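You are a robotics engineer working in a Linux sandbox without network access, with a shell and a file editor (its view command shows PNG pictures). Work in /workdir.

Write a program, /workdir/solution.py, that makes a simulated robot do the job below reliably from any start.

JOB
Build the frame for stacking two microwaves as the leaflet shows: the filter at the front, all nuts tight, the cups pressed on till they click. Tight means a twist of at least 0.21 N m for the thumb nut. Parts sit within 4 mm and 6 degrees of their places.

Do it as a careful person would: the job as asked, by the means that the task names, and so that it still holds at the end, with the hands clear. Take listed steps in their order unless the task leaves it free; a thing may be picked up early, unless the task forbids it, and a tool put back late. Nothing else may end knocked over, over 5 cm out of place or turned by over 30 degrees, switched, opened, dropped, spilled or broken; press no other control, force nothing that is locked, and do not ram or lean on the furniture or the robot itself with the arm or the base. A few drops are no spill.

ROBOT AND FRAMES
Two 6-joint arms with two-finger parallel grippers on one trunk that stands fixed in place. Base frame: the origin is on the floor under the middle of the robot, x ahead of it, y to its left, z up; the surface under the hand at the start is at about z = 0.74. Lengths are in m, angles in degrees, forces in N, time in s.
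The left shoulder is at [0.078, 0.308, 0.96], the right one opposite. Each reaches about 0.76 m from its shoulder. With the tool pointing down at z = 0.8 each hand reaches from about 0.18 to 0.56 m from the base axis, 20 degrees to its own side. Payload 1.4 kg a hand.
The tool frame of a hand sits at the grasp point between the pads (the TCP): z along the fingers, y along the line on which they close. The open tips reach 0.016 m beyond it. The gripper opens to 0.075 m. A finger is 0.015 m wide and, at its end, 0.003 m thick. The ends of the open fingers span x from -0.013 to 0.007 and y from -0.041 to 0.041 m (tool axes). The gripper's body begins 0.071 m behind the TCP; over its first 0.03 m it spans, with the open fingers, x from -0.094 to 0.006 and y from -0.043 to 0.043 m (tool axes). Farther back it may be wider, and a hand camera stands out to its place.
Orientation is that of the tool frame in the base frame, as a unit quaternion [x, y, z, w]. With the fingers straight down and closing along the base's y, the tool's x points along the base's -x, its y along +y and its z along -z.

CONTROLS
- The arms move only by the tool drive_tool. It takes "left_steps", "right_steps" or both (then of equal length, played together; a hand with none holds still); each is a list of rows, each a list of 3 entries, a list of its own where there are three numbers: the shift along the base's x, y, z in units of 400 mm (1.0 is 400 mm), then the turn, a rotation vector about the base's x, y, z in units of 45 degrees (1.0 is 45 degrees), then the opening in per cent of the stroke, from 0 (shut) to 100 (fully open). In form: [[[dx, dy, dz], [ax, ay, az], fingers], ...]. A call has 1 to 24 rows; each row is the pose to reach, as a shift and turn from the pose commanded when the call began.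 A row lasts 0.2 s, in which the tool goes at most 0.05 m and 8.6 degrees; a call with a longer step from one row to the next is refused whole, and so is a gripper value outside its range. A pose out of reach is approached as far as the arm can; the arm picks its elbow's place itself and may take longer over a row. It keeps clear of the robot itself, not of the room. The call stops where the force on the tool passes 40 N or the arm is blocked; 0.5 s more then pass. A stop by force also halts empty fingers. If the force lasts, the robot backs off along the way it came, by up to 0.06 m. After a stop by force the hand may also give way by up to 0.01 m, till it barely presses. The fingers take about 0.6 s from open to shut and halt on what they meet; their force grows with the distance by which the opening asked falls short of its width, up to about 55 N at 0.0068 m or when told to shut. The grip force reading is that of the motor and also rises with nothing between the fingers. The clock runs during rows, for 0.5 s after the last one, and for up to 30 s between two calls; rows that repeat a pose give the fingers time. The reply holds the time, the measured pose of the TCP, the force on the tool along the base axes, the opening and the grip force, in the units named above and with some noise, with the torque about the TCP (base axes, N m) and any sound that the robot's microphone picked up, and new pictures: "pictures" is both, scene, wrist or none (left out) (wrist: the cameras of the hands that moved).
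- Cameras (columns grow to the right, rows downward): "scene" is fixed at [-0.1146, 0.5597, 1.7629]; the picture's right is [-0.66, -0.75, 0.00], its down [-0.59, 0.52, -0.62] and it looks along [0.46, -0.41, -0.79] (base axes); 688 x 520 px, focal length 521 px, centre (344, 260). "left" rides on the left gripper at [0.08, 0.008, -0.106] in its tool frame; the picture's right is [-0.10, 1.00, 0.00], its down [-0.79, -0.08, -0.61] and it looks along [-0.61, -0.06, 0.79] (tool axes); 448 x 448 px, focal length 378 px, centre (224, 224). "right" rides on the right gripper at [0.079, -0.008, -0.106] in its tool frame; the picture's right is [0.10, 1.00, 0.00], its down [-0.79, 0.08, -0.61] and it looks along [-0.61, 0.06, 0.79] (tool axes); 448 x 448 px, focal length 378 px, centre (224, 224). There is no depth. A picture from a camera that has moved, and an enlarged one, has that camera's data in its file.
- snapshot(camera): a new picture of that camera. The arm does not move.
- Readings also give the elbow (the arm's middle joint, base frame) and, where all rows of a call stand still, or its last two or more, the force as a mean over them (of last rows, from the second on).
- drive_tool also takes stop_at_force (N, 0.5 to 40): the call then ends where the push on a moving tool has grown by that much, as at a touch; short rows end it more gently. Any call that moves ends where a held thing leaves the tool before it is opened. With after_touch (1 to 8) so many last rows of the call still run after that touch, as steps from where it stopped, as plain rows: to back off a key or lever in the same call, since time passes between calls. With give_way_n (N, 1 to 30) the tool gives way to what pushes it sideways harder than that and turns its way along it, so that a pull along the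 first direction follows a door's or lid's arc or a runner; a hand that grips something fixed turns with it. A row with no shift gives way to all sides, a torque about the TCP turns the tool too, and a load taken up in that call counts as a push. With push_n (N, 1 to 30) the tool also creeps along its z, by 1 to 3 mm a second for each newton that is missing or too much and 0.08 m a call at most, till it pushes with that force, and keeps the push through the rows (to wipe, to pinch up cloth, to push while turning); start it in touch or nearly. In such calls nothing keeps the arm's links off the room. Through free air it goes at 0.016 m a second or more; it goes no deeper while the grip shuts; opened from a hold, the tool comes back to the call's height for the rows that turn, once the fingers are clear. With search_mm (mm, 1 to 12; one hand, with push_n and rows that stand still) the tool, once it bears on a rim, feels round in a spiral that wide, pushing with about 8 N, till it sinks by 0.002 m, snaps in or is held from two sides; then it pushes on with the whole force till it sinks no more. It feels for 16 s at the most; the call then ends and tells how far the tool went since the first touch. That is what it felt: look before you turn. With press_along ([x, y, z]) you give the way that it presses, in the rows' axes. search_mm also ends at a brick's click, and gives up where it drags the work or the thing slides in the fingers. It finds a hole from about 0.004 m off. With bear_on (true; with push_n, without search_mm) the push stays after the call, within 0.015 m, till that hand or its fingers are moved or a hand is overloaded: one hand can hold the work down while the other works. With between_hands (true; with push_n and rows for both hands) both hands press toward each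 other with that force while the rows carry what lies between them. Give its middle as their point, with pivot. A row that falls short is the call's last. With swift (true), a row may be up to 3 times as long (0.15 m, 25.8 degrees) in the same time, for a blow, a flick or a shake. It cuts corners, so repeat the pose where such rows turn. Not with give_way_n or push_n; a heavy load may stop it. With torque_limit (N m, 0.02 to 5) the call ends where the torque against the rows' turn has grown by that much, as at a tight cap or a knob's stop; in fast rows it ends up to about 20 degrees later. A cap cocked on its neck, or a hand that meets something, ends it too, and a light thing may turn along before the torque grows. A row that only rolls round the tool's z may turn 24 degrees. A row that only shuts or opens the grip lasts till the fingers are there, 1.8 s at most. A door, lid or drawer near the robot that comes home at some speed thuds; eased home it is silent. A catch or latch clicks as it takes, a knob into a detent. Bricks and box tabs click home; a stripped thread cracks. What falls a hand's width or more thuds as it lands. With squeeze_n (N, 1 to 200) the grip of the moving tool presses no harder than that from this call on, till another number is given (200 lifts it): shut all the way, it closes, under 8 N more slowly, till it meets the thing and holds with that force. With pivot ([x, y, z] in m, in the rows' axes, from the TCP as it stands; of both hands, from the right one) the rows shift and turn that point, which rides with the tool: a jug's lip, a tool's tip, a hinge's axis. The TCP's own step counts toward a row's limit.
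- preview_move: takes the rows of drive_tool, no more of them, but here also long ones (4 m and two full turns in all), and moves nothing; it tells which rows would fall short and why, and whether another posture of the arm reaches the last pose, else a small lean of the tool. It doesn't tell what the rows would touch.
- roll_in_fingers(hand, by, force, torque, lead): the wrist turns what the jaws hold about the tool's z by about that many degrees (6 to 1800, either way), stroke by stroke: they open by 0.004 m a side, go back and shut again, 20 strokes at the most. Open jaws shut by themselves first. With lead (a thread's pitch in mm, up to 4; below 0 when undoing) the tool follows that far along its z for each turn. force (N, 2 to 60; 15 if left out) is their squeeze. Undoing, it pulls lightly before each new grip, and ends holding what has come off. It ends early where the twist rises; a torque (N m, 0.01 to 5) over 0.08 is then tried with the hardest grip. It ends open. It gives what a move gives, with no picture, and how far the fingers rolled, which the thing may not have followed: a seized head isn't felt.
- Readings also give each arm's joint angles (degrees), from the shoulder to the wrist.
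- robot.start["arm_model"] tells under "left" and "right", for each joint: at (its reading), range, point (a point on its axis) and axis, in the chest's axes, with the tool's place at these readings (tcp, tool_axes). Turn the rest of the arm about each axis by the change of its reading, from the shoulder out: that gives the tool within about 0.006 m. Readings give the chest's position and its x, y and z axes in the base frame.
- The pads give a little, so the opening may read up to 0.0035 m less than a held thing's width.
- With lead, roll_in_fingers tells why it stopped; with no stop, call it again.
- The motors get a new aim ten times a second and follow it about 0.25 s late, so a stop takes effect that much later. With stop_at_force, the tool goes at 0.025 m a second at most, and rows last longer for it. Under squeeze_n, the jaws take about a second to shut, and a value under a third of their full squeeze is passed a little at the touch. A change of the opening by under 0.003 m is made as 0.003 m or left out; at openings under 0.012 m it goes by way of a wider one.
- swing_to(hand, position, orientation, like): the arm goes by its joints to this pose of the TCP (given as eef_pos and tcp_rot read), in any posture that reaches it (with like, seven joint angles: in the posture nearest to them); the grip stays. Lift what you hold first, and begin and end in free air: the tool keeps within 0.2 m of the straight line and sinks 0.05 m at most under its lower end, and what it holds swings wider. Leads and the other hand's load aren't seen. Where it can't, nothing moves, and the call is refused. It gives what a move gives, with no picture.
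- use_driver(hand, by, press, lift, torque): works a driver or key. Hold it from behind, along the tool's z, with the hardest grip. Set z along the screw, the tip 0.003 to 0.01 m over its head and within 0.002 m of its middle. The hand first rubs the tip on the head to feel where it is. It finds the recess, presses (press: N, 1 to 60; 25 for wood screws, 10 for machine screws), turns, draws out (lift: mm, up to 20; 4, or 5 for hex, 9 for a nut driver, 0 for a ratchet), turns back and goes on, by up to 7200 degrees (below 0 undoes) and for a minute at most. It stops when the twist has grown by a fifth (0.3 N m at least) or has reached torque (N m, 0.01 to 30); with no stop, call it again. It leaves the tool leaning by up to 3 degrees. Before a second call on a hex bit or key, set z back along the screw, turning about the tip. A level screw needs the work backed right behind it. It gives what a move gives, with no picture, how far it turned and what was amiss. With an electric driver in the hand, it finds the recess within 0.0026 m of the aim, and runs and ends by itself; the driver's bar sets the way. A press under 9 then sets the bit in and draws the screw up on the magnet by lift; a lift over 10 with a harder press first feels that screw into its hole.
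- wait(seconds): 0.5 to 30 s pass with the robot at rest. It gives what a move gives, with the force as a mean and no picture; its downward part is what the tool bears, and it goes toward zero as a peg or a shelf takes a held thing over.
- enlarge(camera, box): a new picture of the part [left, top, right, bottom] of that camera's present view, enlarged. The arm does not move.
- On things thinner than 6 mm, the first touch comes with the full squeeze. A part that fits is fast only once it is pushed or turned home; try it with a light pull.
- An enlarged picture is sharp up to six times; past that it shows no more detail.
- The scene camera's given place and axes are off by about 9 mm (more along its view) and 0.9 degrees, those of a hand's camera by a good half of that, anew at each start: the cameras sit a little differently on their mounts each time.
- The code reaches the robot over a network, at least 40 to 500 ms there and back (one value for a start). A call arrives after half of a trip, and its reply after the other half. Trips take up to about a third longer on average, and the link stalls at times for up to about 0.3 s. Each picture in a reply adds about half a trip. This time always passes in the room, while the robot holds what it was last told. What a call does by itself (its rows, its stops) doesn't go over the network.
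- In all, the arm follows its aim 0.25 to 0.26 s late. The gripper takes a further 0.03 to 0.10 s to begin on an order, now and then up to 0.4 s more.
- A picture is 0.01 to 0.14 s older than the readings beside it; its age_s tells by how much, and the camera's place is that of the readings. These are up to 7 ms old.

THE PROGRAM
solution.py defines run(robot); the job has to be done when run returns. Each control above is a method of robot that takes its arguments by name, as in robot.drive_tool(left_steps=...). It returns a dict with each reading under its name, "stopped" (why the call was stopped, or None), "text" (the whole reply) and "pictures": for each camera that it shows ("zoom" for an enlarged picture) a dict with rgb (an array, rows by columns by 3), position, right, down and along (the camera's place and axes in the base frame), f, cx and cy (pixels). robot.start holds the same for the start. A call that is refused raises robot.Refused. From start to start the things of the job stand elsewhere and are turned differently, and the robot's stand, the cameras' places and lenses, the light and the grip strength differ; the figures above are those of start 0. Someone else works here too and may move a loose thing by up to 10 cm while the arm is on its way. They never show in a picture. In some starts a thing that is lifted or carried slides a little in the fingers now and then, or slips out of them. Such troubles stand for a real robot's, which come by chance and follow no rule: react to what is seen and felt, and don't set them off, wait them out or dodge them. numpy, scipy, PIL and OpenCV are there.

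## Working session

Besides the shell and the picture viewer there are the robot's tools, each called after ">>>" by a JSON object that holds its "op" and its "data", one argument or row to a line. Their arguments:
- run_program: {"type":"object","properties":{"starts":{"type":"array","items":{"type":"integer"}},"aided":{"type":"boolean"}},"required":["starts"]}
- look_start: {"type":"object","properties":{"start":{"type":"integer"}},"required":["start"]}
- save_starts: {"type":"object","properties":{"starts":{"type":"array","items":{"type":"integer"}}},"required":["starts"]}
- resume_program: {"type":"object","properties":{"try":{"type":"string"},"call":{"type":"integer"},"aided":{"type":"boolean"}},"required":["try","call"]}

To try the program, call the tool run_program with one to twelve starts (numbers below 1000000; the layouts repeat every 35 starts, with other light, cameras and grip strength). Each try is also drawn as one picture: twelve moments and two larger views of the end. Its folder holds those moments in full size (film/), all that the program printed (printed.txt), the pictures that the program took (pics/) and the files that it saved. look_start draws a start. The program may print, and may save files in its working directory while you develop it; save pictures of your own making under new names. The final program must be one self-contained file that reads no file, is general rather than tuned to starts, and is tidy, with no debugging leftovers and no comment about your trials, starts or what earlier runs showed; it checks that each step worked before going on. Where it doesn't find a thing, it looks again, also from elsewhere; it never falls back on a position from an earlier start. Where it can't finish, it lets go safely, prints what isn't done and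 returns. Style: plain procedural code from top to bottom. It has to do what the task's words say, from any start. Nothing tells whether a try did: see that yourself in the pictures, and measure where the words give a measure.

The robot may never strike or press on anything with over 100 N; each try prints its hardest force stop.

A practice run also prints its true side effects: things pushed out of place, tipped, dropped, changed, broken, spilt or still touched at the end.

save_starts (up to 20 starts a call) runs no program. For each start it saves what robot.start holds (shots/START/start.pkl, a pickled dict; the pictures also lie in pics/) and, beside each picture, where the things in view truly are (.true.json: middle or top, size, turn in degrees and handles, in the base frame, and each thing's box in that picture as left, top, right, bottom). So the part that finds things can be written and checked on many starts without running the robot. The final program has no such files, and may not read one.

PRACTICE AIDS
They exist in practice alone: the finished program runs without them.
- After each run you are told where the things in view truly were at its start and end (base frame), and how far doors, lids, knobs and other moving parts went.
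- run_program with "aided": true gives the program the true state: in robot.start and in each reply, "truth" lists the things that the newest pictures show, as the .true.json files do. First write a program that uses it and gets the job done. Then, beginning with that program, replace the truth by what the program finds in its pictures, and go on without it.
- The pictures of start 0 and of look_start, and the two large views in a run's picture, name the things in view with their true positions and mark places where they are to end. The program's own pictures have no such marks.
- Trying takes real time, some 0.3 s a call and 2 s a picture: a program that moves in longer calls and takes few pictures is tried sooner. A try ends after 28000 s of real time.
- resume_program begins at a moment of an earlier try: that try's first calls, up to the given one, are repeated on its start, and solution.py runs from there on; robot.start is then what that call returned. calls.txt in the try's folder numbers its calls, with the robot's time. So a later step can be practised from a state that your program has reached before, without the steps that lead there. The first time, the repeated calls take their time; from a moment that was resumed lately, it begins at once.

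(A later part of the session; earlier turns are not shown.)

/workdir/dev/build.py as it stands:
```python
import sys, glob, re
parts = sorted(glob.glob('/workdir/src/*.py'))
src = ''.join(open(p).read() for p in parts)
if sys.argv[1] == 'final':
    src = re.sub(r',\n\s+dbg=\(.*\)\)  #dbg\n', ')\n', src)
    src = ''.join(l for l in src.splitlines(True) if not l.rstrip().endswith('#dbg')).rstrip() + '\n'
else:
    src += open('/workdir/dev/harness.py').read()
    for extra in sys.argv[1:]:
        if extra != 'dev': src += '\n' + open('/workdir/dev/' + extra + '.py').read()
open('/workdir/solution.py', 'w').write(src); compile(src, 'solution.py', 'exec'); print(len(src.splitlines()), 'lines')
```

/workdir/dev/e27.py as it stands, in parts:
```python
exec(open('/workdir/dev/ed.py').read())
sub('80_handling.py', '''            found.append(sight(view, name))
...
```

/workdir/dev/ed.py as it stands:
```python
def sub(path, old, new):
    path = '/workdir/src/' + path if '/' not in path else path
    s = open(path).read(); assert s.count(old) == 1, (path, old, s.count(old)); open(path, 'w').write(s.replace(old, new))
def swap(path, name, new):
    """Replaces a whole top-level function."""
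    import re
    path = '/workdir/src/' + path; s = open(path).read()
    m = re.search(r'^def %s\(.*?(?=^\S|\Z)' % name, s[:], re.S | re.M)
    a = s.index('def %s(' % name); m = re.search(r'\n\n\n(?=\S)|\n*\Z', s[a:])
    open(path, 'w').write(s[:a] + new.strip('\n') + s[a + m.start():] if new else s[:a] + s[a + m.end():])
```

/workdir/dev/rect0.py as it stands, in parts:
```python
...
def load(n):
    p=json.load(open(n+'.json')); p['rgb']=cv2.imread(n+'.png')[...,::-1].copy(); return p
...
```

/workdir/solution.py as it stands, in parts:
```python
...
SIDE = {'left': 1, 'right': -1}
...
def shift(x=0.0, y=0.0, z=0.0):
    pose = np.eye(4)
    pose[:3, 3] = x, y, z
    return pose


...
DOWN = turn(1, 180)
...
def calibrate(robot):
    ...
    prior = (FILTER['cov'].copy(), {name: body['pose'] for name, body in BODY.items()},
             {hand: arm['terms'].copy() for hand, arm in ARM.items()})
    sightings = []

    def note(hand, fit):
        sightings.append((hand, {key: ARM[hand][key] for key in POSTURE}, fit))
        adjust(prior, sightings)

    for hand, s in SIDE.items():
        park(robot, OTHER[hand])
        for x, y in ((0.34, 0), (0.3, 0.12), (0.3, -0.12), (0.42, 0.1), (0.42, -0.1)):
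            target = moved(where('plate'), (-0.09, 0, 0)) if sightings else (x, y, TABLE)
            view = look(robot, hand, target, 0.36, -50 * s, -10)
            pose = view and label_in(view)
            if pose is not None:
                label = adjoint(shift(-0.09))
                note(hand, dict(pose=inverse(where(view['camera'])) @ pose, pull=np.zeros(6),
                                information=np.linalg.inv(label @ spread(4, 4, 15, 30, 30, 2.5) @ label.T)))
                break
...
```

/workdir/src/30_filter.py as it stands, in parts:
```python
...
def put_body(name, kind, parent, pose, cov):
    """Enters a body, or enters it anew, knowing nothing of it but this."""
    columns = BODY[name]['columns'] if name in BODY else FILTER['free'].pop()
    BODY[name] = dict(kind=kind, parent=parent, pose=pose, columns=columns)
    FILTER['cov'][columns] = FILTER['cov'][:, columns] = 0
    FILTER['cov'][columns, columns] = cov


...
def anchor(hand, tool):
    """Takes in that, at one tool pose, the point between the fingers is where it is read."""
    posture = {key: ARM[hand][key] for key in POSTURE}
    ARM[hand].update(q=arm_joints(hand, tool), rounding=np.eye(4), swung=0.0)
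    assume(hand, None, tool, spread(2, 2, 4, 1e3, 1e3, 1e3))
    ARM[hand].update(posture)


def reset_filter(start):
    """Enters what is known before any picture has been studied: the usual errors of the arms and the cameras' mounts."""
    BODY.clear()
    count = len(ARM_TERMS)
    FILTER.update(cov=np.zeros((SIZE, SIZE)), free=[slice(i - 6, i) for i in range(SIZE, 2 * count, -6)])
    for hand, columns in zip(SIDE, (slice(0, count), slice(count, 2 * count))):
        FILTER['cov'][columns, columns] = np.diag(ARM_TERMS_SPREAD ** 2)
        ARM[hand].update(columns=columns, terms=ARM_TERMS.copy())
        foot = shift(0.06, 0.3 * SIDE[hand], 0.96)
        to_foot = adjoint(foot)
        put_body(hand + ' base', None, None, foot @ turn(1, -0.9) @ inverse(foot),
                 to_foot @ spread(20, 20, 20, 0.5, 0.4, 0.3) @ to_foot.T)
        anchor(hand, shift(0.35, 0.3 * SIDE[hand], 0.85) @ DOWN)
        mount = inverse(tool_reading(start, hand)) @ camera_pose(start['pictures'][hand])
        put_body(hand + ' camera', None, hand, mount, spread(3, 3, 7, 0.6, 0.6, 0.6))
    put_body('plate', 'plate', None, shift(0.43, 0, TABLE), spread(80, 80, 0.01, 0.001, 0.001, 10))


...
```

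```bash
cd /workdir && cat > dev/e28.py <<'EOF'
exec(open('/workdir/dev/ed.py').read())
sub('30_filter.py', '''        anchor(hand, shift(0.35, 0.3 * SIDE[hand], 0.85) @ DOWN)
''', '')
sub('30_filter.py', '''    put_body('plate', 'plate', None,''', '''    for hand, s in SIDE.items():
        anchor(hand, shift(0.35, 0.3 * s, 0.85) @ DOWN)
    put_body('plate', 'plate', None,''')
EOF
python3 dev/e28.py; cat > dev/smoke.py <<'EOF'
import runpy, pickle, symtable, builtins, os, sys, tempfile, ast
src=open('/workdir/solution.py').read()
os.chdir(tempfile.mkdtemp())
g=runpy.run_path('/workdir/solution.py')
def walk(t):
    for s in t.get_symbols():
        if s.is_global() and s.is_referenced() and s.get_name() not in g and not hasattr(builtins,s.get_name()): print('UNDEFINED',s.get_name(),'in',t.get_name())
    for c in t.get_children(): walk(c)
walk(symtable.symtable(src,'s','exec'))
tree=ast.parse(src); defs={n.name:n for n in tree.body if isinstance(n,ast.FunctionDef)}
for n in ast.walk(tree):
    if isinstance(n,ast.Call) and isinstance(n.func,ast.Name) and n.func.id in defs and not any(isinstance(a,ast.Starred) for a in n.args):
        a=defs[n.func.id].args; need=len(a.args)-len(a.defaults); given=len(n.args)+len([k for k in n.keywords if k.arg in [x.arg for x in a.args[:need]]])
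        if given<need or (len(n.args)>len(a.args) and not a.vararg): print('ARGS',n.func.id,n.lineno)
used={n.id for n in ast.walk(tree) if isinstance(n,ast.Name) and isinstance(n.ctx,ast.Load)}
print('unused:',[k for k in g if not k.startswith('_') and k not in used and k!='run'])
start=pickle.load(open('/workdir/shots/3/start.pkl','rb'))
g['run'].__globals__['start_filter'](start); print('start ok', g['where']('left')[:3,3], start['left_eef_pos'])
EOF
python3 dev/build.py dev && python3 dev/smoke.py; rm -rf runs/049_*
```

```text
2672 lines
UNDEFINED x in top
UNDEFINED y in top
UNDEFINED s in top
UNDEFINED i in top
UNDEFINED z in top
UNDEFINED a in top
UNDEFINED b in top
UNDEFINED thick in top
UNDEFINED link in top
UNDEFINED kind in top
UNDEFINED yaws in top
UNDEFINED yaw in top
UNDEFINED twin in top
UNDEFINED places in top
UNDEFINED place in top
unused: ['json', 'truths']
start ok [0.24   0.4927 0.975 ] [0.2403, 0.4937, 0.9767]
```

>>> {"op": "run_program", "data": {
  "starts": [41,42,51,53,43,44,45,46,47,48,49,50],
  "aided": true
}}

```text
start 41: the program ran to its end; ended at 2157 s after 959 calls; force stops 0; side effects: none; picture: runs/050_start41/film.png
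truly, at the start (base frame, m): stacking plate middle [0.412, 0.018, 0.781], turned -90.0 degrees; air filter middle [0.182, 0.015, 0.772], turned -88.0 degrees; short vent panel middle [0.309, 0.407, 0.772], turned 0.0 degrees; top rail middle [0.318, 0.332, 0.768], turned -90.0 degrees; rear stop middle [0.558, 0.532, 0.764], turned -140.0 degrees; corner pillar middle [0.443, 0.623, 0.765], turned 86.0 degrees; corner pillar middle [0.254, 0.466, 0.773], turned 6.0 degrees; long vent panel middle [0.625, 0.003, 0.772], turned -92.0 degrees; short vent panel middle [0.456, -0.383, 0.772], turned 7.0 degrees; top rail middle [0.455, -0.308, 0.768], turned -83.0 degrees; rear stop middle [0.412, -0.644, 0.764], turned 49.0 degrees; corner pillar middle [0.183, -0.346, 0.765], turned -152.0 degrees; corner pillar middle [0.578, -0.454, 0.765], turned -104.0 degrees; foot cup middle [0.403, 0.54, 0.757], turned -90.0 degrees; thumb nut middle [0.313, 0.537, 0.755], turned -90.0 degrees; foot cup middle [0.403, 0.47, 0.757], turned -90.0 degrees
truly, at the end (base frame, m): stacking plate middle [0.412, 0.018, 0.781], turned -90.0 degrees; air filter middle [0.282, 0.016, 0.768], turned -90.0 degrees; short vent panel middle [0.411, 0.248, 0.768], turned 0.0 degrees; top rail middle [0.426, 0.248, 0.802], turned -90.0 degrees; rear stop middle [0.628, 0.249, 0.819], turned -90.0 degrees; corner pillar middle [0.282, 0.248, 0.769], turned 92.0 degrees; corner pillar middle [0.542, 0.248, 0.769], turned 91.0 degrees; long vent panel middle [0.543, 0.016, 0.768], turned -90.0 degrees; top rail middle [0.426, -0.213, 0.802], turned -90.0 degrees; rear stop middle [0.629, -0.214, 0.819], turned 90.0 degrees; corner pillar middle [0.281, -0.213, 0.769], turned -90.0 degrees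; thumb nut middle [0.542, 0.247, 0.811], turned 142.0 degrees; foot cup middle [0.233, 0.247, 0.813], turned -70.0 degrees; thumb nut middle [0.282, 0.248, 0.811], turned -125.0 degrees; foot cup middle [0.593, 0.248, 0.813], turned -108.0 degrees; thumb nut middle [0.281, -0.212, 0.811], turned 31.0 degrees
The frame is built.

start 42: the program ran to its end; ended at 2100 s after 961 calls; force stops 0; side effects: none; picture: runs/050_start42/film.png
truly, at the start (base frame, m): stacking plate middle [0.394, 0.051, 0.781], turned -87.0 degrees; air filter middle [0.185, 0.109, 0.772], turned -89.0 degrees; short vent panel middle [0.372, 0.461, 0.772], turned 1.0 degrees; top rail middle [0.382, 0.386, 0.768], turned -89.0 degrees; rear stop middle [0.29, 0.684, 0.764], turned -68.0 degrees; corner pillar middle [0.157, 0.506, 0.765], turned 172.0 degrees; corner pillar middle [0.448, 0.686, 0.765], turned -119.0 degrees; long vent panel middle [0.64, 0.078, 0.772], turned -93.0 degrees; short vent panel middle [0.379, -0.342, 0.772], turned -1.0 degrees; top rail middle [0.388, -0.267, 0.768], turned -91.0 degrees; rear stop middle [0.656, -0.177, 0.764], turned 142.0 degrees; corner pillar middle [0.329, -0.603, 0.765], turned 80.0 degrees; thumb nut middle [0.229, 0.603, 0.755], turned -152.0 degrees; foot cup middle [0.403, 0.59, 0.757], turned -90.0 degrees; thumb nut middle [0.313, 0.587, 0.755], turned -90.0 degrees; foot cup middle [0.403, 0.52, 0.757], turned -90.0 degrees
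truly, at the end (base frame, m): stacking plate middle [0.394, 0.051, 0.781], turned -87.0 degrees; air filter middle [0.264, 0.046, 0.768], turned -87.0 degrees; short vent panel middle [0.383, 0.281, 0.768], turned 3.0 degrees; top rail middle [0.396, 0.282, 0.802], turned -87.0 degrees; rear stop middle [0.62, -0.169, 0.819], turned -88.0 degrees; corner pillar middle [0.513, 0.287, 0.769], turned -177.0 degrees; corner pillar middle [0.253, 0.275, 0.769], turned 92.0 degrees; long vent panel middle [0.525, 0.058, 0.768], turned -87.0 degrees; short vent panel middle [0.405, -0.179, 0.768], turned 2.0 degrees; top rail middle [0.418, -0.178, 0.802], turned -87.0 degrees; rear stop middle [0.598, 0.292, 0.819], turned 93.0 degrees; corner pillar middle [0.535, -0.173, 0.769], turned 3.0 degrees; thumb nut middle [0.253, 0.275, 0.811], turned 176.0 degrees; foot cup middle [0.203, 0.273, 0.813], turned -62.0 degrees; thumb nut middle [0.513, 0.287, 0.811], turned -176.0 degrees; foot cup middle [0.563, 0.29, 0.813], turned -36.0 degrees
The frame is built.

start 51: the program ran to its end; ended at 2016 s after 998 calls; force stops 12, the hardest at 45 N; side effects: stack filter is still touched; picture: runs/050_start51/film.png
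truly, at the start (base frame, m): stacking plate middle [0.374, -0.004, 0.781], turned -91.0 degrees; short vent panel middle [0.499, 0.393, 0.772], turned 0.0 degrees; top rail middle [0.507, 0.318, 0.768], turned -90.0 degrees; corner pillar middle [0.223, 0.347, 0.765], turned -120.0 degrees; corner pillar middle [0.602, 0.469, 0.765], turned 166.0 degrees; long vent panel middle [0.613, -0.015, 0.772], turned -84.0 degrees; short vent panel middle [0.36, -0.402, 0.772], turned -3.0 degrees; top rail middle [0.373, -0.327, 0.768], turned -93.0 degrees; rear stop middle [0.389, -0.608, 0.764], turned -138.0 degrees; corner pillar middle [0.174, -0.529, 0.765], turned -63.0 degrees; corner pillar middle [0.484, -0.587, 0.769], turned -125.0 degrees; thumb nut middle [0.248, 0.537, 0.755], turned -90.0 degrees; foot cup middle [0.403, 0.54, 0.757], turned -90.0 degrees; thumb nut middle [0.313, 0.537, 0.755], turned -90.0 degrees; foot cup middle [0.403, 0.47, 0.757], turned -90.0 degrees; thumb nut middle [0.248, -0.537, 0.755], turned -90.0 degrees
truly, at the end (base frame, m): stacking plate middle [0.376, -0.005, 0.781], turned -91.0 degrees; air filter middle [0.249, 0.067, 0.844], turned -89.0 degrees; short vent panel middle [0.381, 0.225, 0.768], turned 0.0 degrees; top rail middle [0.507, 0.318, 0.768], turned -90.0 degrees; corner pillar middle [0.51, 0.224, 0.769], turned 179.0 degrees; corner pillar middle [0.249, 0.226, 0.769], turned 89.0 degrees; long vent panel middle [0.507, -0.008, 0.768], turned -91.0 degrees; short vent panel middle [0.373, -0.236, 0.768], turned -1.0 degrees; top rail middle [0.373, -0.327, 0.768], turned -93.0 degrees; rear stop middle [0.389, -0.608, 0.764], turned -138.0 degrees; corner pillar middle [0.504, -0.237, 0.769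], turned -91.0 degrees; corner pillar middle [0.244, -0.233, 0.769], turned -1.0 degrees; thumb nut middle [0.248, 0.537, 0.755], turned -90.0 degrees; foot cup middle [0.403, 0.47, 0.757], turned -90.0 degrees; thumb nut middle [0.248, -0.537, 0.755], turned -90.0 degrees; foot cup middle [0.403, -0.47, 0.757], turned -90.0 degrees

start 53: the program ran to its end; ended at 2012 s after 941 calls; force stops 0; side effects: none; picture: runs/050_start53/film.png
truly, at the start (base frame, m): stacking plate middle [0.399, -0.037, 0.781], turned -89.0 degrees; air filter middle [0.177, -0.009, 0.772], turned -90.0 degrees; short vent panel middle [0.393, 0.357, 0.772], turned -1.0 degrees; top rail middle [0.4, 0.282, 0.768], turned -91.0 degrees; rear stop middle [0.22, 0.363, 0.764], turned -1.0 degrees; corner pillar middle [0.588, 0.443, 0.765], turned 81.0 degrees; corner pillar middle [0.585, 0.572, 0.765], turned 33.0 degrees; long vent panel middle [0.624, -0.007, 0.772], turned -92.0 degrees; short vent panel middle [0.396, -0.436, 0.772], turned 5.0 degrees; top rail middle [0.398, -0.361, 0.768], turned -85.0 degrees; rear stop middle [0.186, -0.668, 0.764], turned -155.0 degrees; corner pillar middle [0.396, -0.704, 0.765], turned -101.0 degrees; corner pillar middle [0.625, -0.516, 0.765], turned 164.0 degrees; thumb nut middle [0.15, 0.486, 0.755], turned 61.0 degrees; foot cup middle [0.328, 0.508, 0.757], turned -85.0 degrees; thumb nut middle [0.238, 0.497, 0.755], turned -85.0 degrees
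truly, at the end (base frame, m): stacking plate middle [0.399, -0.037, 0.781], turned -89.0 degrees; air filter middle [0.269, -0.041, 0.768], turned -89.0 degrees; top rail middle [0.408, 0.193, 0.802], turned -89.0 degrees; rear stop middle [0.611, 0.197, 0.819], turned -89.0 degrees; corner pillar middle [0.524, 0.196, 0.769], turned -89.0 degrees; long vent panel middle [0.529, -0.034, 0.768], turned -89.0 degrees; short vent panel middle [0.406, -0.267, 0.768], turned 1.0 degrees; top rail middle [0.418, -0.267, 0.802], turned -88.0 degrees; rear stop middle [0.62, -0.261, 0.819], turned -89.0 degrees; corner pillar middle [0.274, -0.27, 0.769], turned 1.0 degrees; corner pillar middle [0.535, -0.264, 0.769], turned -179.0 degrees; thumb nut middle [0.524, 0.196, 0.811], turned -166.0 degrees; foot cup middle [0.574, 0.197, 0.813], turned -105.0 degrees; thumb nut middle [0.274, -0.27, 0.811], turned -114.0 degrees; foot cup middle [0.584, -0.262, 0.813], turned 98.0 degrees; thumb nut middle [0.534, -0.264, 0.811], turned 157.0 degrees
The frame is built.

start 43: the program ran to its end; ended at 2003 s after 967 calls; force stops 0; side effects: none; picture: runs/050_start43/film.png
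truly, at the start (base frame, m): stacking plate middle [0.477, 0.05, 0.781], turned -89.0 degrees; air filter middle [0.272, -0.027, 0.772], turned -87.0 degrees; short vent panel middle [0.525, 0.439, 0.772], turned 0.0 degrees; top rail middle [0.534, 0.364, 0.768], turned -90.0 degrees; rear stop middle [0.709, 0.533, 0.764], turned -145.0 degrees; corner pillar middle [0.315, 0.603, 0.773], turned 104.0 degrees; corner pillar middle [0.324, 0.459, 0.765], turned -28.0 degrees; long vent panel middle [0.713, 0.064, 0.772], turned -89.0 degrees; short vent panel middle [0.609, -0.339, 0.772], turned -1.0 degrees; top rail middle [0.618, -0.264, 0.768], turned -91.0 degrees; rear stop middle [0.521, -0.534, 0.764], turned 1.0 degrees; corner pillar middle [0.685, -0.465, 0.765], turned 71.0 degrees; corner pillar middle [0.353, -0.548, 0.765], turned -164.0 degrees; thumb nut middle [0.364, 0.67, 0.755], turned -6.0 degrees; foot cup middle [0.506, 0.621, 0.757], turned -102.0 degrees; thumb nut middle [0.43, 0.64, 0.756], turned -134.0 degrees
truly, at the end (base frame, m): stacking plate middle [0.477, 0.05, 0.781], turned -89.0 degrees; air filter middle [0.347, 0.048, 0.768], turned -89.0 degrees; short vent panel middle [0.473, 0.28, 0.768], turned 1.0 degrees; top rail middle [0.489, 0.28, 0.802], turned -89.0 degrees; rear stop middle [0.709, 0.533, 0.764], turned -145.0 degrees; corner pillar middle [0.344, 0.278, 0.769], turned 90.0 degrees; corner pillar middle [0.604, 0.282, 0.769], turned 1.0 degrees; long vent panel middle [0.607, 0.053, 0.768], turned -89.0 degrees; short vent panel middle [0.48, -0.18, 0.768], turned 1.0 degrees; top rail middle [0.494, -0.18, 0.802], turned -89.0 degrees; rear stop middle [0.521, -0.534, 0.764], turned 1.0 degrees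; corner pillar middle [0.61, -0.178, 0.769], turned 92.0 degrees; corner pillar middle [0.35, -0.181, 0.769], turned 180.0 degrees; thumb nut middle [0.344, 0.279, 0.811], turned -29.0 degrees; foot cup middle [0.295, 0.277, 0.813], turned -106.0 degrees; thumb nut middle [0.604, 0.282, 0.811], turned 178.0 degrees

start 44: the program ran to its end; ended at 2365 s after 1079 calls; force stops 0; side effects: none; picture: runs/050_start44/film.png
truly, at the start (base frame, m): stacking plate middle [0.45, 0.002, 0.781], turned -93.0 degrees; air filter middle [0.228, -0.063, 0.772], turned -82.0 degrees; short vent panel middle [0.448, 0.393, 0.772], turned 0.0 degrees; top rail middle [0.456, 0.318, 0.768], turned -90.0 degrees; rear stop middle [0.457, 0.606, 0.764], turned 74.0 degrees; corner pillar middle [0.23, 0.399, 0.765], turned 134.0 degrees; corner pillar middle [0.267, 0.47, 0.765], turned 5.0 degrees; long vent panel middle [0.668, -0.047, 0.772], turned -84.0 degrees; short vent panel middle [0.387, -0.403, 0.772], turned -3.0 degrees; top rail middle [0.399, -0.329, 0.768], turned -93.0 degrees; rear stop middle [0.306, -0.65, 0.764], turned -40.0 degrees; corner pillar middle [0.219, -0.651, 0.765], turned 154.0 degrees; corner pillar middle [0.702, -0.513, 0.765], turned 128.0 degrees; thumb nut middle [0.348, 0.517, 0.755], turned -90.0 degrees; foot cup middle [0.51, 0.512, 0.757], turned -42.0 degrees; thumb nut middle [0.413, 0.517, 0.755], turned -90.0 degrees
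truly, at the end (base frame, m): stacking plate middle [0.45, 0.002, 0.781], turned -93.0 degrees; air filter middle [0.321, 0.01, 0.768], turned -93.0 degrees; top rail middle [0.476, 0.23, 0.802], turned -93.0 degrees; rear stop middle [0.679, 0.22, 0.819], turned 87.0 degrees; corner pillar middle [0.592, 0.225, 0.769], turned -94.0 degrees; corner pillar middle [0.332, 0.238, 0.769], turned -2.0 degrees; long vent panel middle [0.581, -0.006, 0.768], turned -93.0 degrees; short vent panel middle [0.438, -0.228, 0.768], turned -3.0 degrees; top rail middle [0.453, -0.229, 0.802], turned -93.0 degrees; rear stop middle [0.656, -0.239, 0.819], turned 88.0 degrees; corner pillar middle [0.309, -0.221, 0.769], turned 176.0 degrees; corner pillar middle [0.569, -0.235, 0.769], turned 177.0 degrees; thumb nut middle [0.332, 0.238, 0.811], turned -134.0 degrees; foot cup middle [0.283, 0.24, 0.813], turned -51.0 degrees; thumb nut middle [0.592, 0.225, 0.811], turned 158.0 degrees; foot cup middle [0.643, 0.222, 0.813], turned -112.0 degrees
The frame is built.

start 45: the program ran to its end; ended at 2627 s after 1166 calls; force stops 1, the hardest at 40 N; side effects: none; picture: runs/050_start45/film.png
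truly, at the start (base frame, m): stacking plate middle [0.45, 0.002, 0.781], turned -88.0 degrees; air filter middle [0.212, -0.039, 0.772], turned -89.0 degrees; short vent panel middle [0.35, 0.402, 0.772], turned -2.0 degrees; top rail middle [0.356, 0.326, 0.768], turned -92.0 degrees; rear stop middle [0.513, 0.551, 0.772], turned 173.0 degrees; corner pillar middle [0.355, 0.637, 0.765], turned -99.0 degrees; corner pillar middle [0.283, 0.635, 0.765], turned 124.0 degrees; long vent panel middle [0.674, 0.0, 0.772], turned -89.0 degrees; short vent panel middle [0.43, -0.388, 0.772], turned 0.0 degrees; top rail middle [0.439, -0.313, 0.768], turned -90.0 degrees; rear stop middle [0.603, -0.572, 0.772], turned -170.0 degrees; corner pillar middle [0.336, -0.67, 0.765], turned 170.0 degrees; corner pillar middle [0.226, -0.394, 0.765], turned 11.0 degrees; thumb nut middle [0.298, 0.537, 0.755], turned -90.0 degrees; foot cup middle [0.453, 0.54, 0.757], turned -90.0 degrees; thumb nut middle [0.363, 0.537, 0.755], turned -90.0 degrees
truly, at the end (base frame, m): stacking plate middle [0.45, 0.002, 0.781], turned -88.0 degrees; air filter middle [0.32, -0.002, 0.768], turned -88.0 degrees; short vent panel middle [0.442, 0.231, 0.768], turned 2.0 degrees; top rail middle [0.455, 0.231, 0.802], turned -88.0 degrees; rear stop middle [0.658, 0.239, 0.819], turned 91.0 degrees; corner pillar middle [0.571, 0.237, 0.769], turned -87.0 degrees; long vent panel middle [0.58, 0.006, 0.768], turned -88.0 degrees; short vent panel middle [0.458, -0.229, 0.768], turned 2.0 degrees; top rail middle [0.474, -0.228, 0.802], turned -88.0 degrees; rear stop middle [0.481, -0.077, 0.751], turned 122.0 degrees; corner pillar middle [0.329, -0.233, 0.769], turned -178.0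 degrees; corner pillar middle [0.589, -0.223, 0.769], turned 93.0 degrees; thumb nut middle [0.57, 0.237, 0.811], turned 158.0 degrees; foot cup middle [0.621, 0.238, 0.813], turned -122.0 degrees; thumb nut middle [0.33, -0.234, 0.811], turned -109.0 degrees; foot cup middle [0.64, -0.221, 0.813], turned -70.0 degrees

start 46: the program ran to its end; ended at 2393 s after 1002 calls; force stops 0; side effects: none; picture: runs/050_start46/film.png
truly, at the start (base frame, m): stacking plate middle [0.435, -0.005, 0.781], turned -91.0 degrees; air filter middle [0.23, 0.014, 0.772], turned -92.0 degrees; short vent panel middle [0.413, 0.405, 0.772], turned -2.0 degrees; top rail middle [0.418, 0.329, 0.768], turned -92.0 degrees; rear stop middle [0.652, 0.274, 0.764], turned 4.0 degrees; corner pillar middle [0.288, 0.525, 0.769], turned -107.0 degrees; corner pillar middle [0.429, 0.634, 0.765], turned 27.0 degrees; long vent panel middle [0.636, -0.024, 0.772], turned -90.0 degrees; short vent panel middle [0.422, -0.41, 0.772], turned 1.0 degrees; top rail middle [0.429, -0.335, 0.768], turned -89.0 degrees; rear stop middle [0.669, -0.517, 0.764], turned 16.0 degrees; corner pillar middle [0.491, -0.586, 0.769], turned 117.0 degrees; corner pillar middle [0.621, -0.419, 0.765], turned -85.0 degrees; thumb nut middle [0.357, 0.532, 0.755], turned 138.0 degrees; foot cup middle [0.494, 0.54, 0.757], turned -92.0 degrees; thumb nut middle [0.404, 0.54, 0.755], turned -92.0 degrees
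truly, at the end (base frame, m): stacking plate middle [0.435, -0.005, 0.781], turned -91.0 degrees; air filter middle [0.305, -0.004, 0.768], turned -91.0 degrees; short vent panel middle [0.439, 0.226, 0.768], turned -1.0 degrees; top rail middle [0.454, 0.224, 0.802], turned -91.0 degrees; rear stop middle [0.656, 0.22, 0.819], turned 86.0 degrees; corner pillar middle [0.57, 0.223, 0.769], turned 179.0 degrees; long vent panel middle [0.566, -0.008, 0.768], turned -91.0 degrees; short vent panel middle [0.43, -0.236, 0.768], turned -1.0 degrees; top rail middle [0.446, -0.236, 0.802], turned -91.0 degrees; rear stop middle [0.648, -0.239, 0.819], turned 89.0 degrees; corner pillar middle [0.301, -0.233, 0.769], turned -91.0 degrees; corner pillar middle [0.561, -0.238, 0.769], turned -91.0 degrees; thumb nut middle [0.31, 0.227, 0.811], turned 103.0 degrees; foot cup middle [0.26, 0.227, 0.813], turned -92.0 degrees; thumb nut middle [0.57, 0.222, 0.811], turned 179.0 degrees; foot cup middle [0.62, 0.221, 0.813], turned -131.0 degrees
The frame is built.

start 47: the program ran to its end; ended at 2101 s after 994 calls; force stops 0; side effects: none; picture: runs/050_start47/film.png
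truly, at the start (base frame, m): stacking plate middle [0.49, 0.092, 0.781], turned -88.0 degrees; air filter middle [0.267, 0.011, 0.772], turned -92.0 degrees; short vent panel middle [0.469, 0.492, 0.772], turned 1.0 degrees; top rail middle [0.478, 0.417, 0.768], turned -89.0 degrees; rear stop middle [0.546, 0.557, 0.772], turned -27.0 degrees; corner pillar middle [0.326, 0.775, 0.765], turned 120.0 degrees; corner pillar middle [0.511, 0.732, 0.765], turned 46.0 degrees; long vent panel middle [0.717, 0.067, 0.772], turned -92.0 degrees; short vent panel middle [0.504, -0.295, 0.772], turned -1.0 degrees; top rail middle [0.514, -0.22, 0.768], turned -91.0 degrees; rear stop middle [0.441, -0.526, 0.764], turned -141.0 degrees; corner pillar middle [0.503, -0.545, 0.765], turned 13.0 degrees; corner pillar middle [0.72, -0.464, 0.765], turned 8.0 degrees; thumb nut middle [0.275, 0.635, 0.755], turned -165.0 degrees; foot cup middle [0.454, 0.628, 0.757], turned -89.0 degrees; thumb nut middle [0.374, 0.64, 0.755], turned 36.0 degrees
truly, at the end (base frame, m): stacking plate middle [0.49, 0.092, 0.781], turned -88.0 degrees; air filter middle [0.359, 0.086, 0.768], turned -88.0 degrees; top rail middle [0.496, 0.322, 0.802], turned -88.0 degrees; rear stop middle [0.546, 0.557, 0.772], turned -28.0 degrees; corner pillar middle [0.351, 0.317, 0.769], turned 92.0 degrees; corner pillar middle [0.612, 0.326, 0.769], turned 2.0 degrees; long vent panel middle [0.62, 0.097, 0.768], turned -88.0 degrees; short vent panel middle [0.496, -0.138, 0.768], turned 2.0 degrees; top rail middle [0.512, -0.138, 0.802], turned -88.0 degrees; rear stop middle [0.441, -0.526, 0.764], turned -141.0 degrees; corner pillar middle [0.367, -0.143, 0.769], turned 2.0 degrees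; corner pillar middle [0.628, -0.134, 0.769], turned 2.0 degrees; thumb nut middle [0.352, 0.317, 0.811], turned 161.0 degrees; foot cup middle [0.303, 0.315, 0.813], turned -72.0 degrees; thumb nut middle [0.612, 0.326, 0.811], turned -13.0 degrees; foot cup middle [0.663, 0.327, 0.813], turned -108.0 degrees

start 48: the program ran to its end; ended at 2104 s after 972 calls; force stops 0; side effects: none; picture: runs/050_start48/film.png
truly, at the start (base frame, m): stacking plate middle [0.441, 0.005, 0.781], turned -88.0 degrees; air filter middle [0.23, 0.049, 0.772], turned -85.0 degrees; short vent panel middle [0.503, 0.396, 0.772], turned 1.0 degrees; top rail middle [0.513, 0.321, 0.768], turned -89.0 degrees; rear stop middle [0.578, 0.538, 0.764], turned 102.0 degrees; corner pillar middle [0.244, 0.365, 0.765], turned -117.0 degrees; corner pillar middle [0.489, 0.648, 0.765], turned -116.0 degrees; long vent panel middle [0.655, 0.022, 0.772], turned -89.0 degrees; short vent panel middle [0.392, -0.408, 0.772], turned 2.0 degrees; top rail middle [0.398, -0.333, 0.768], turned -88.0 degrees; rear stop middle [0.613, -0.474, 0.764], turned -5.0 degrees; corner pillar middle [0.326, -0.609, 0.765], turned -92.0 degrees; corner pillar middle [0.586, -0.605, 0.765], turned 153.0 degrees; thumb nut middle [0.235, 0.578, 0.747], turned 172.0 degrees; foot cup middle [0.434, 0.539, 0.757], turned 127.0 degrees; thumb nut middle [0.345, 0.535, 0.756], turned 43.0 degrees
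truly, at the end (base frame, m): stacking plate middle [0.441, 0.005, 0.781], turned -88.0 degrees; air filter middle [0.312, 0.0, 0.768], turned -88.0 degrees; top rail middle [0.448, 0.234, 0.802], turned -88.0 degrees; rear stop middle [0.65, 0.241, 0.819], turned 92.0 degrees; corner pillar middle [0.564, 0.239, 0.769], turned -177.0 degrees; corner pillar middle [0.304, 0.23, 0.769], turned 94.0 degrees; long vent panel middle [0.572, 0.01, 0.768], turned -88.0 degrees; short vent panel middle [0.448, -0.226, 0.768], turned 2.0 degrees; top rail middle [0.463, -0.225, 0.802], turned -88.0 degrees; rear stop middle [0.665, -0.219, 0.819], turned -88.0 degrees; corner pillar middle [0.318, -0.23, 0.769], turned -88.0 degrees; corner pillar middle [0.578, -0.221, 0.769], turned -178.0 degrees; foot cup middle [0.255, 0.228, 0.813], turned 125.0 degrees; thumb nut middle [0.564, 0.239, 0.811], turned -54.0 degrees; foot cup middle [0.614, 0.24, 0.813], turned -169.0 degrees; thumb nut middle [0.319, -0.229, 0.811], turned 134.0 degrees
The frame is built.

start 49: the program ran to its end; ended at 3064 s after 1348 calls; force stops 0; side effects: none; picture: runs/050_start49/film.png
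truly, at the start (base frame, m): stacking plate middle [0.43, 0.112, 0.781], turned -92.0 degrees; air filter middle [0.205, 0.096, 0.772], turned -89.0 degrees; short vent panel middle [0.438, 0.5, 0.772], turned 0.0 degrees; top rail middle [0.446, 0.425, 0.768], turned -90.0 degrees; rear stop middle [0.686, 0.557, 0.764], turned -38.0 degrees; corner pillar middle [0.245, 0.566, 0.77], turned -141.0 degrees; corner pillar middle [0.4, 0.733, 0.765], turned -144.0 degrees; long vent panel middle [0.638, 0.145, 0.772], turned -94.0 degrees; short vent panel middle [0.395, -0.292, 0.772], turned -7.0 degrees; top rail middle [0.413, -0.219, 0.768], turned -97.0 degrees; rear stop middle [0.487, -0.577, 0.764], turned 104.0 degrees; corner pillar middle [0.487, -0.383, 0.773], turned -150.0 degrees; corner pillar middle [0.391, -0.563, 0.765], turned -97.0 degrees; thumb nut middle [0.302, 0.643, 0.755], turned -95.0 degrees; foot cup middle [0.457, 0.633, 0.757], turned -95.0 degrees; thumb nut middle [0.367, 0.637, 0.755], turned -95.0 degrees
truly, at the end (base frame, m): stacking plate middle [0.43, 0.112, 0.781], turned -92.0 degrees; air filter middle [0.301, 0.118, 0.768], turned -92.0 degrees; top rail middle [0.452, 0.341, 0.802], turned -92.0 degrees; rear stop middle [0.686, 0.557, 0.764], turned -38.0 degrees; corner pillar middle [0.568, 0.338, 0.769], turned 179.0 degrees; corner pillar middle [0.308, 0.347, 0.769], turned -92.0 degrees; long vent panel middle [0.561, 0.109, 0.768], turned -92.0 degrees; short vent panel middle [0.422, -0.118, 0.768], turned -2.0 degrees; top rail middle [0.437, -0.118, 0.802], turned -92.0 degrees; rear stop middle [0.487, -0.577, 0.764], turned 104.0 degrees; corner pillar middle [0.553, -0.122, 0.769], turned -91.0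 degrees; thumb nut middle [0.308, 0.347, 0.811], turned -130.0 degrees; foot cup middle [0.457, 0.633, 0.757], turned -94.0 degrees; thumb nut middle [0.568, 0.338, 0.811], turned 38.0 degrees; foot cup middle [0.435, 0.56, 0.757], turned 120.0 degrees; foot cup middle [0.584, -0.372, 0.757], turned -88.0 degrees

start 50: the program ran to its end; ended at 2907 s after 1126 calls; force stops 0; side effects: none; picture: runs/050_start50/film.png
truly, at the start (base frame, m): stacking plate middle [0.429, -0.091, 0.781], turned -92.0 degrees; air filter middle [0.208, -0.093, 0.772], turned -92.0 degrees; short vent panel middle [0.438, 0.3, 0.772], turned 0.0 degrees; top rail middle [0.447, 0.225, 0.768], turned -90.0 degrees; rear stop middle [0.581, 0.377, 0.772], turned 141.0 degrees; corner pillar middle [0.613, 0.463, 0.77], turned 42.0 degrees; corner pillar middle [0.211, 0.329, 0.765], turned 93.0 degrees; long vent panel middle [0.668, -0.094, 0.772], turned -97.0 degrees; short vent panel middle [0.412, -0.488, 0.772], turned -2.0 degrees; top rail middle [0.423, -0.413, 0.768], turned -92.0 degrees; rear stop middle [0.596, -0.556, 0.758], turned -3.0 degrees; corner pillar middle [0.455, -0.728, 0.765], turned -148.0 degrees; corner pillar middle [0.611, -0.483, 0.765], turned 171.0 degrees; thumb nut middle [0.304, 0.453, 0.751], turned 93.0 degrees; foot cup middle [0.512, 0.479, 0.757], turned -13.0 degrees; thumb nut middle [0.424, 0.457, 0.756], turned 1.0 degrees
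truly, at the end (base frame, m): stacking plate middle [0.43, -0.091, 0.781], turned -92.0 degrees; air filter middle [0.3, -0.087, 0.768], turned -93.0 degrees; short vent panel middle [0.439, 0.138, 0.768], turned -3.0 degrees; top rail middle [0.453, 0.138, 0.802], turned -92.0 degrees; rear stop middle [0.656, 0.131, 0.819], turned 90.0 degrees; corner pillar middle [0.309, 0.144, 0.769], turned -91.0 degrees; corner pillar middle [0.569, 0.133, 0.769], turned 180.0 degrees; long vent panel middle [0.56, -0.098, 0.768], turned -92.0 degrees; short vent panel middle [0.419, -0.322, 0.768], turned -2.0 degrees; top rail middle [0.433, -0.321, 0.802], turned -92.0 degrees; rear stop middle [0.636, -0.328, 0.819], turned -92.0 degrees; corner pillar middle [0.29, -0.316, 0.769], turned 177.0 degrees; corner pillar middle [0.55, -0.327, 0.769], turned 178.0 degrees; thumb nut middle [0.309, 0.144, 0.811], turned 133.0 degrees; foot cup middle [0.26, 0.145, 0.813], turned -34.0 degrees; thumb nut middle [0.569, 0.133, 0.811], turned -70.0 degrees
The frame is built.
```

```bash
cd /workdir; tail -40 /tmp/mem.log | awk '{printf "%s/%s/%s ", $1,$2,$3}'; echo; python3 dev/sum.py 050 14
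```

```text
20:44/2339/2.19 20:46/2357/0.93 20:48/2354/1.10 20:50/2375/1.94 20:52/2368/0.87 20:54/2393/1.69 20:56/2394/0.86 20:58/2353/1.27 21:00/2418/1.32 21:02/2434/0.90 21:04/2374/0.56 21:06/2424/0.68 21:08/2350/0.32 21:10/2401/0.67 21:12/2417/0.49 21:14/2446/0.57 21:16/2427/0.66 21:18/2440/0.23 21:20/2364/0.77 21:22/2373/1.04 21:24/2435/2.19 21:26/2257/1.40 21:28/1914/1.01 21:30/1489/0.76 21:32/1315/0.75 21:34/1137/1.25 21:36/1187/0.80 21:38/1006/0.69 21:40/806/0.65 21:42/645/0.33 21:44/618/0.18 21:46/596/0.08 21:48/397/0.01 21:50/426/1.46 21:52/424/0.23 21:54/381/0.03 21:56/358/0.00 21:58/359/0.00 22:00/361/0.00 22:02/361/0.00 
050_start41 | 20 stop@936 2106s r2853 | 367 filter does not go in; 699 nut is not between fingers; 958 ALL DONE ...3
050_start42 | 20 stop@896 1930s r2677 | 960 ALL DONE ...1
050_start43 | 17 cup@824 1763s r2689 | 857 R:6 (right): arm was blocked (ha; 859 cup does not click; 868 R:6 (right): arm was blocked (ha; 870 cup does not click; 880 R:6 (right): arm was blocked (ha; 882 cup does not click; 890 R:6 (right): arm was blocked (ha; 892 cup does not click; 900 R:6 (right): arm was blocked (ha; 902 cup does not click; 912 R:6 (right): arm was blocked (ha; 914 cup does not click; 922 R:6 (right): arm was blocked (ha; 924 cup does not click ...24
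050_start44 | 20 stop@1051 2301s r3407 | 145 pillar in hand cannot be made out x3; 160 pillar is not where it was; 1054 stop is not where it was; 1078 ALL DONE ...4
050_start45 | 20 stop@977 2104s r3165 | 670 R:9 (right): force on tool passe; 670 hand is stopped at nut; 915 cup is not where it was; 987 stop is not between fingers; 993 stop is out of reach x4; 1011 stop is not where it was; 1023 R:20 (right): held thing left to; 1023 stop slipped out of fingers; 1098 stop cannot be taken so that it fits x2; 1165 FAILED T; RuntimeError: too many setbacks ...11
050_start46 | 20 stop@973 2316s r3114 | 185 fingers do not get round long vent x6; 1001 ALL DONE ...2
050_start47 | 17 cup@864 1872s r2796 | 464 nut is not between fingers; 792 R:5 (left): held thing left tool; 792 cup slipped out of fingers; 890 cup does not sit in its place; 916 R:6 (right): arm was blocked (ha; 918 cup does not click; 926 R:6 (right): arm was blocked (ha; 928 cup does not click; 937 R:7 (right): arm was blocked (ha; 939 cup does not click; 947 R:7 (right): arm was blocked (ha; 949 cup does not click; 957 R:7 (right): arm was blocked (ha; 959 cup does not click ...22
050_start48 | 20 stop@925 1980s r2944 | 971 ALL DONE ...1
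050_start49 | 14 nut@707 1718s r2534 | 732 nut does not sit in its place; 739 R:6 (right): held thing left too; 739 nut slipped out of fingers; 813 no nut is to be found x9; 1347 FAILED T; RuntimeError: too many setbacks ...6
050_start50 | 20 stop@1081 2769s r3874 | 202 pillar does not go in x3; 471 filter is out of reach x3; 708 nut is not where it was; 1125 ALL DONE ...4
050_start51 | 8 filter@303 658s r859 | 378 filter does not go in; 383 R:4 (left): force on tool passed; 397 R:8 (left): force on tool passed; 444 filter does not go in; 469 R:4 (left): force on tool passed; 503 filter does not go in; 527 R:3 (left): force on tool passed; 561 filter does not go in; 582 R:9 (left): force on tool passed; 585 R:2 (left): force on tool passed; 624 filter does not go in; 646 R:5 (left): force on tool passed; 693 filter does not go in; 714 R:7 (left): force on tool passed ...24
050_start53 | 20 stop@904 1923s r2718 | 106 R:8 (left): held thing left tool; 106 pillar slipped out of fingers; 940 ALL DONE ...3
```

```bash
cd /workdir; ls; wc -l src/*; ls runs | tail -15; cat dev/lg.sh; cat dev/sum.py
```

```text
dev
m.png
m2.png
pics
runs
shots
solution.py
src
start0
   165 src/10_geometry.py
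   189 src/20_shapes.py
   219 src/30_filter.py
   271 src/40_vision.py
   185 src/45_discover.py
   340 src/50_motion.py
   131 src/60_survey.py
   129 src/70_grasps.py
   292 src/80_handling.py
   421 src/85_fitting.py
    95 src/87_nuts.py
    17 src/88_cups.py
   146 src/90_job.py
  2600 total
048_start41
048_start43
048_start44
050_start41
050_start42
050_start43
050_start44
050_start45
050_start46
050_start47
050_start48
050_start49
050_start50
050_start51
050_start53
#!/bin/bash
# lg.sh run from to [pattern of see lines to keep]
d=$(ls -d /workdir/runs/$1* | head -1)
awk -v a=${2:-0} -v b=${3:-99999} -v p="${4:-NOTHING}" '{n=substr($1,2)+0} /^\[/{keep=(n>=a&&n<=b)} keep&&($3!="see"||$0~p)&&($3!="hover"||"hover"~p){print}' $d/log.txt | sed 's/  */ /g; s/array//g; s/\([0-9]\.[0-9][0-9]\)[0-9]*/\1/g' | cut -c1-150
import sys, glob, re, collections
for d in sorted(glob.glob('/workdir/runs/%s*' % sys.argv[1]), key=lambda d: int(d.split('start')[1])):
    L = open(d + '/log.txt').read().split('\n'); out = []; last = None; rep = 0; ck = ''
    for l in L:
        m = re.match(r'\[(\d+) (\d+)s\] +(.*)', l)
        if not m:
            if re.match(r'\S*(Error|Refused)', l): out.append(l[:120])
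            continue
        n, t, x = m.groups(); e = None
        if x.startswith('CHECKPOINT'): ck = '%s@%s %ss r%s' % (' '.join(x.split()[1:-2]), n, t, x.split()[-1]); step = x.split()[1]
        elif x.startswith('SETBACK'): e = x[8:].replace('the ', '').replace('a ', '', 1)
        elif x.startswith('REPLY') and 'snap' not in x and 'grew by' not in x and not re.search(r"None \['stops so far[^']*'\]", x): e = 'R:' + re.sub(r"[\[\]']|drive_tool|None|REPLY", '', x).replace('stopped in row ','').replace(' hand','').replace('the ','').strip()[:30]
        elif x.startswith(('ALL DONE', 'FAILED')): e = x[:8]
        if e and e == last: rep += 1; out[-1] = re.sub(r' x\d+$', '', out[-1]) + ' x%d' % (rep + 1)
        elif e: out.append('%s %s' % (n, e)); last = e; rep = 0
    print(d.split('/')[-1], '|', ck, '|', '; '.join(out[:int(sys.argv[2]) if len(sys.argv) > 2 else 9]), '...%d' % len(out))
```

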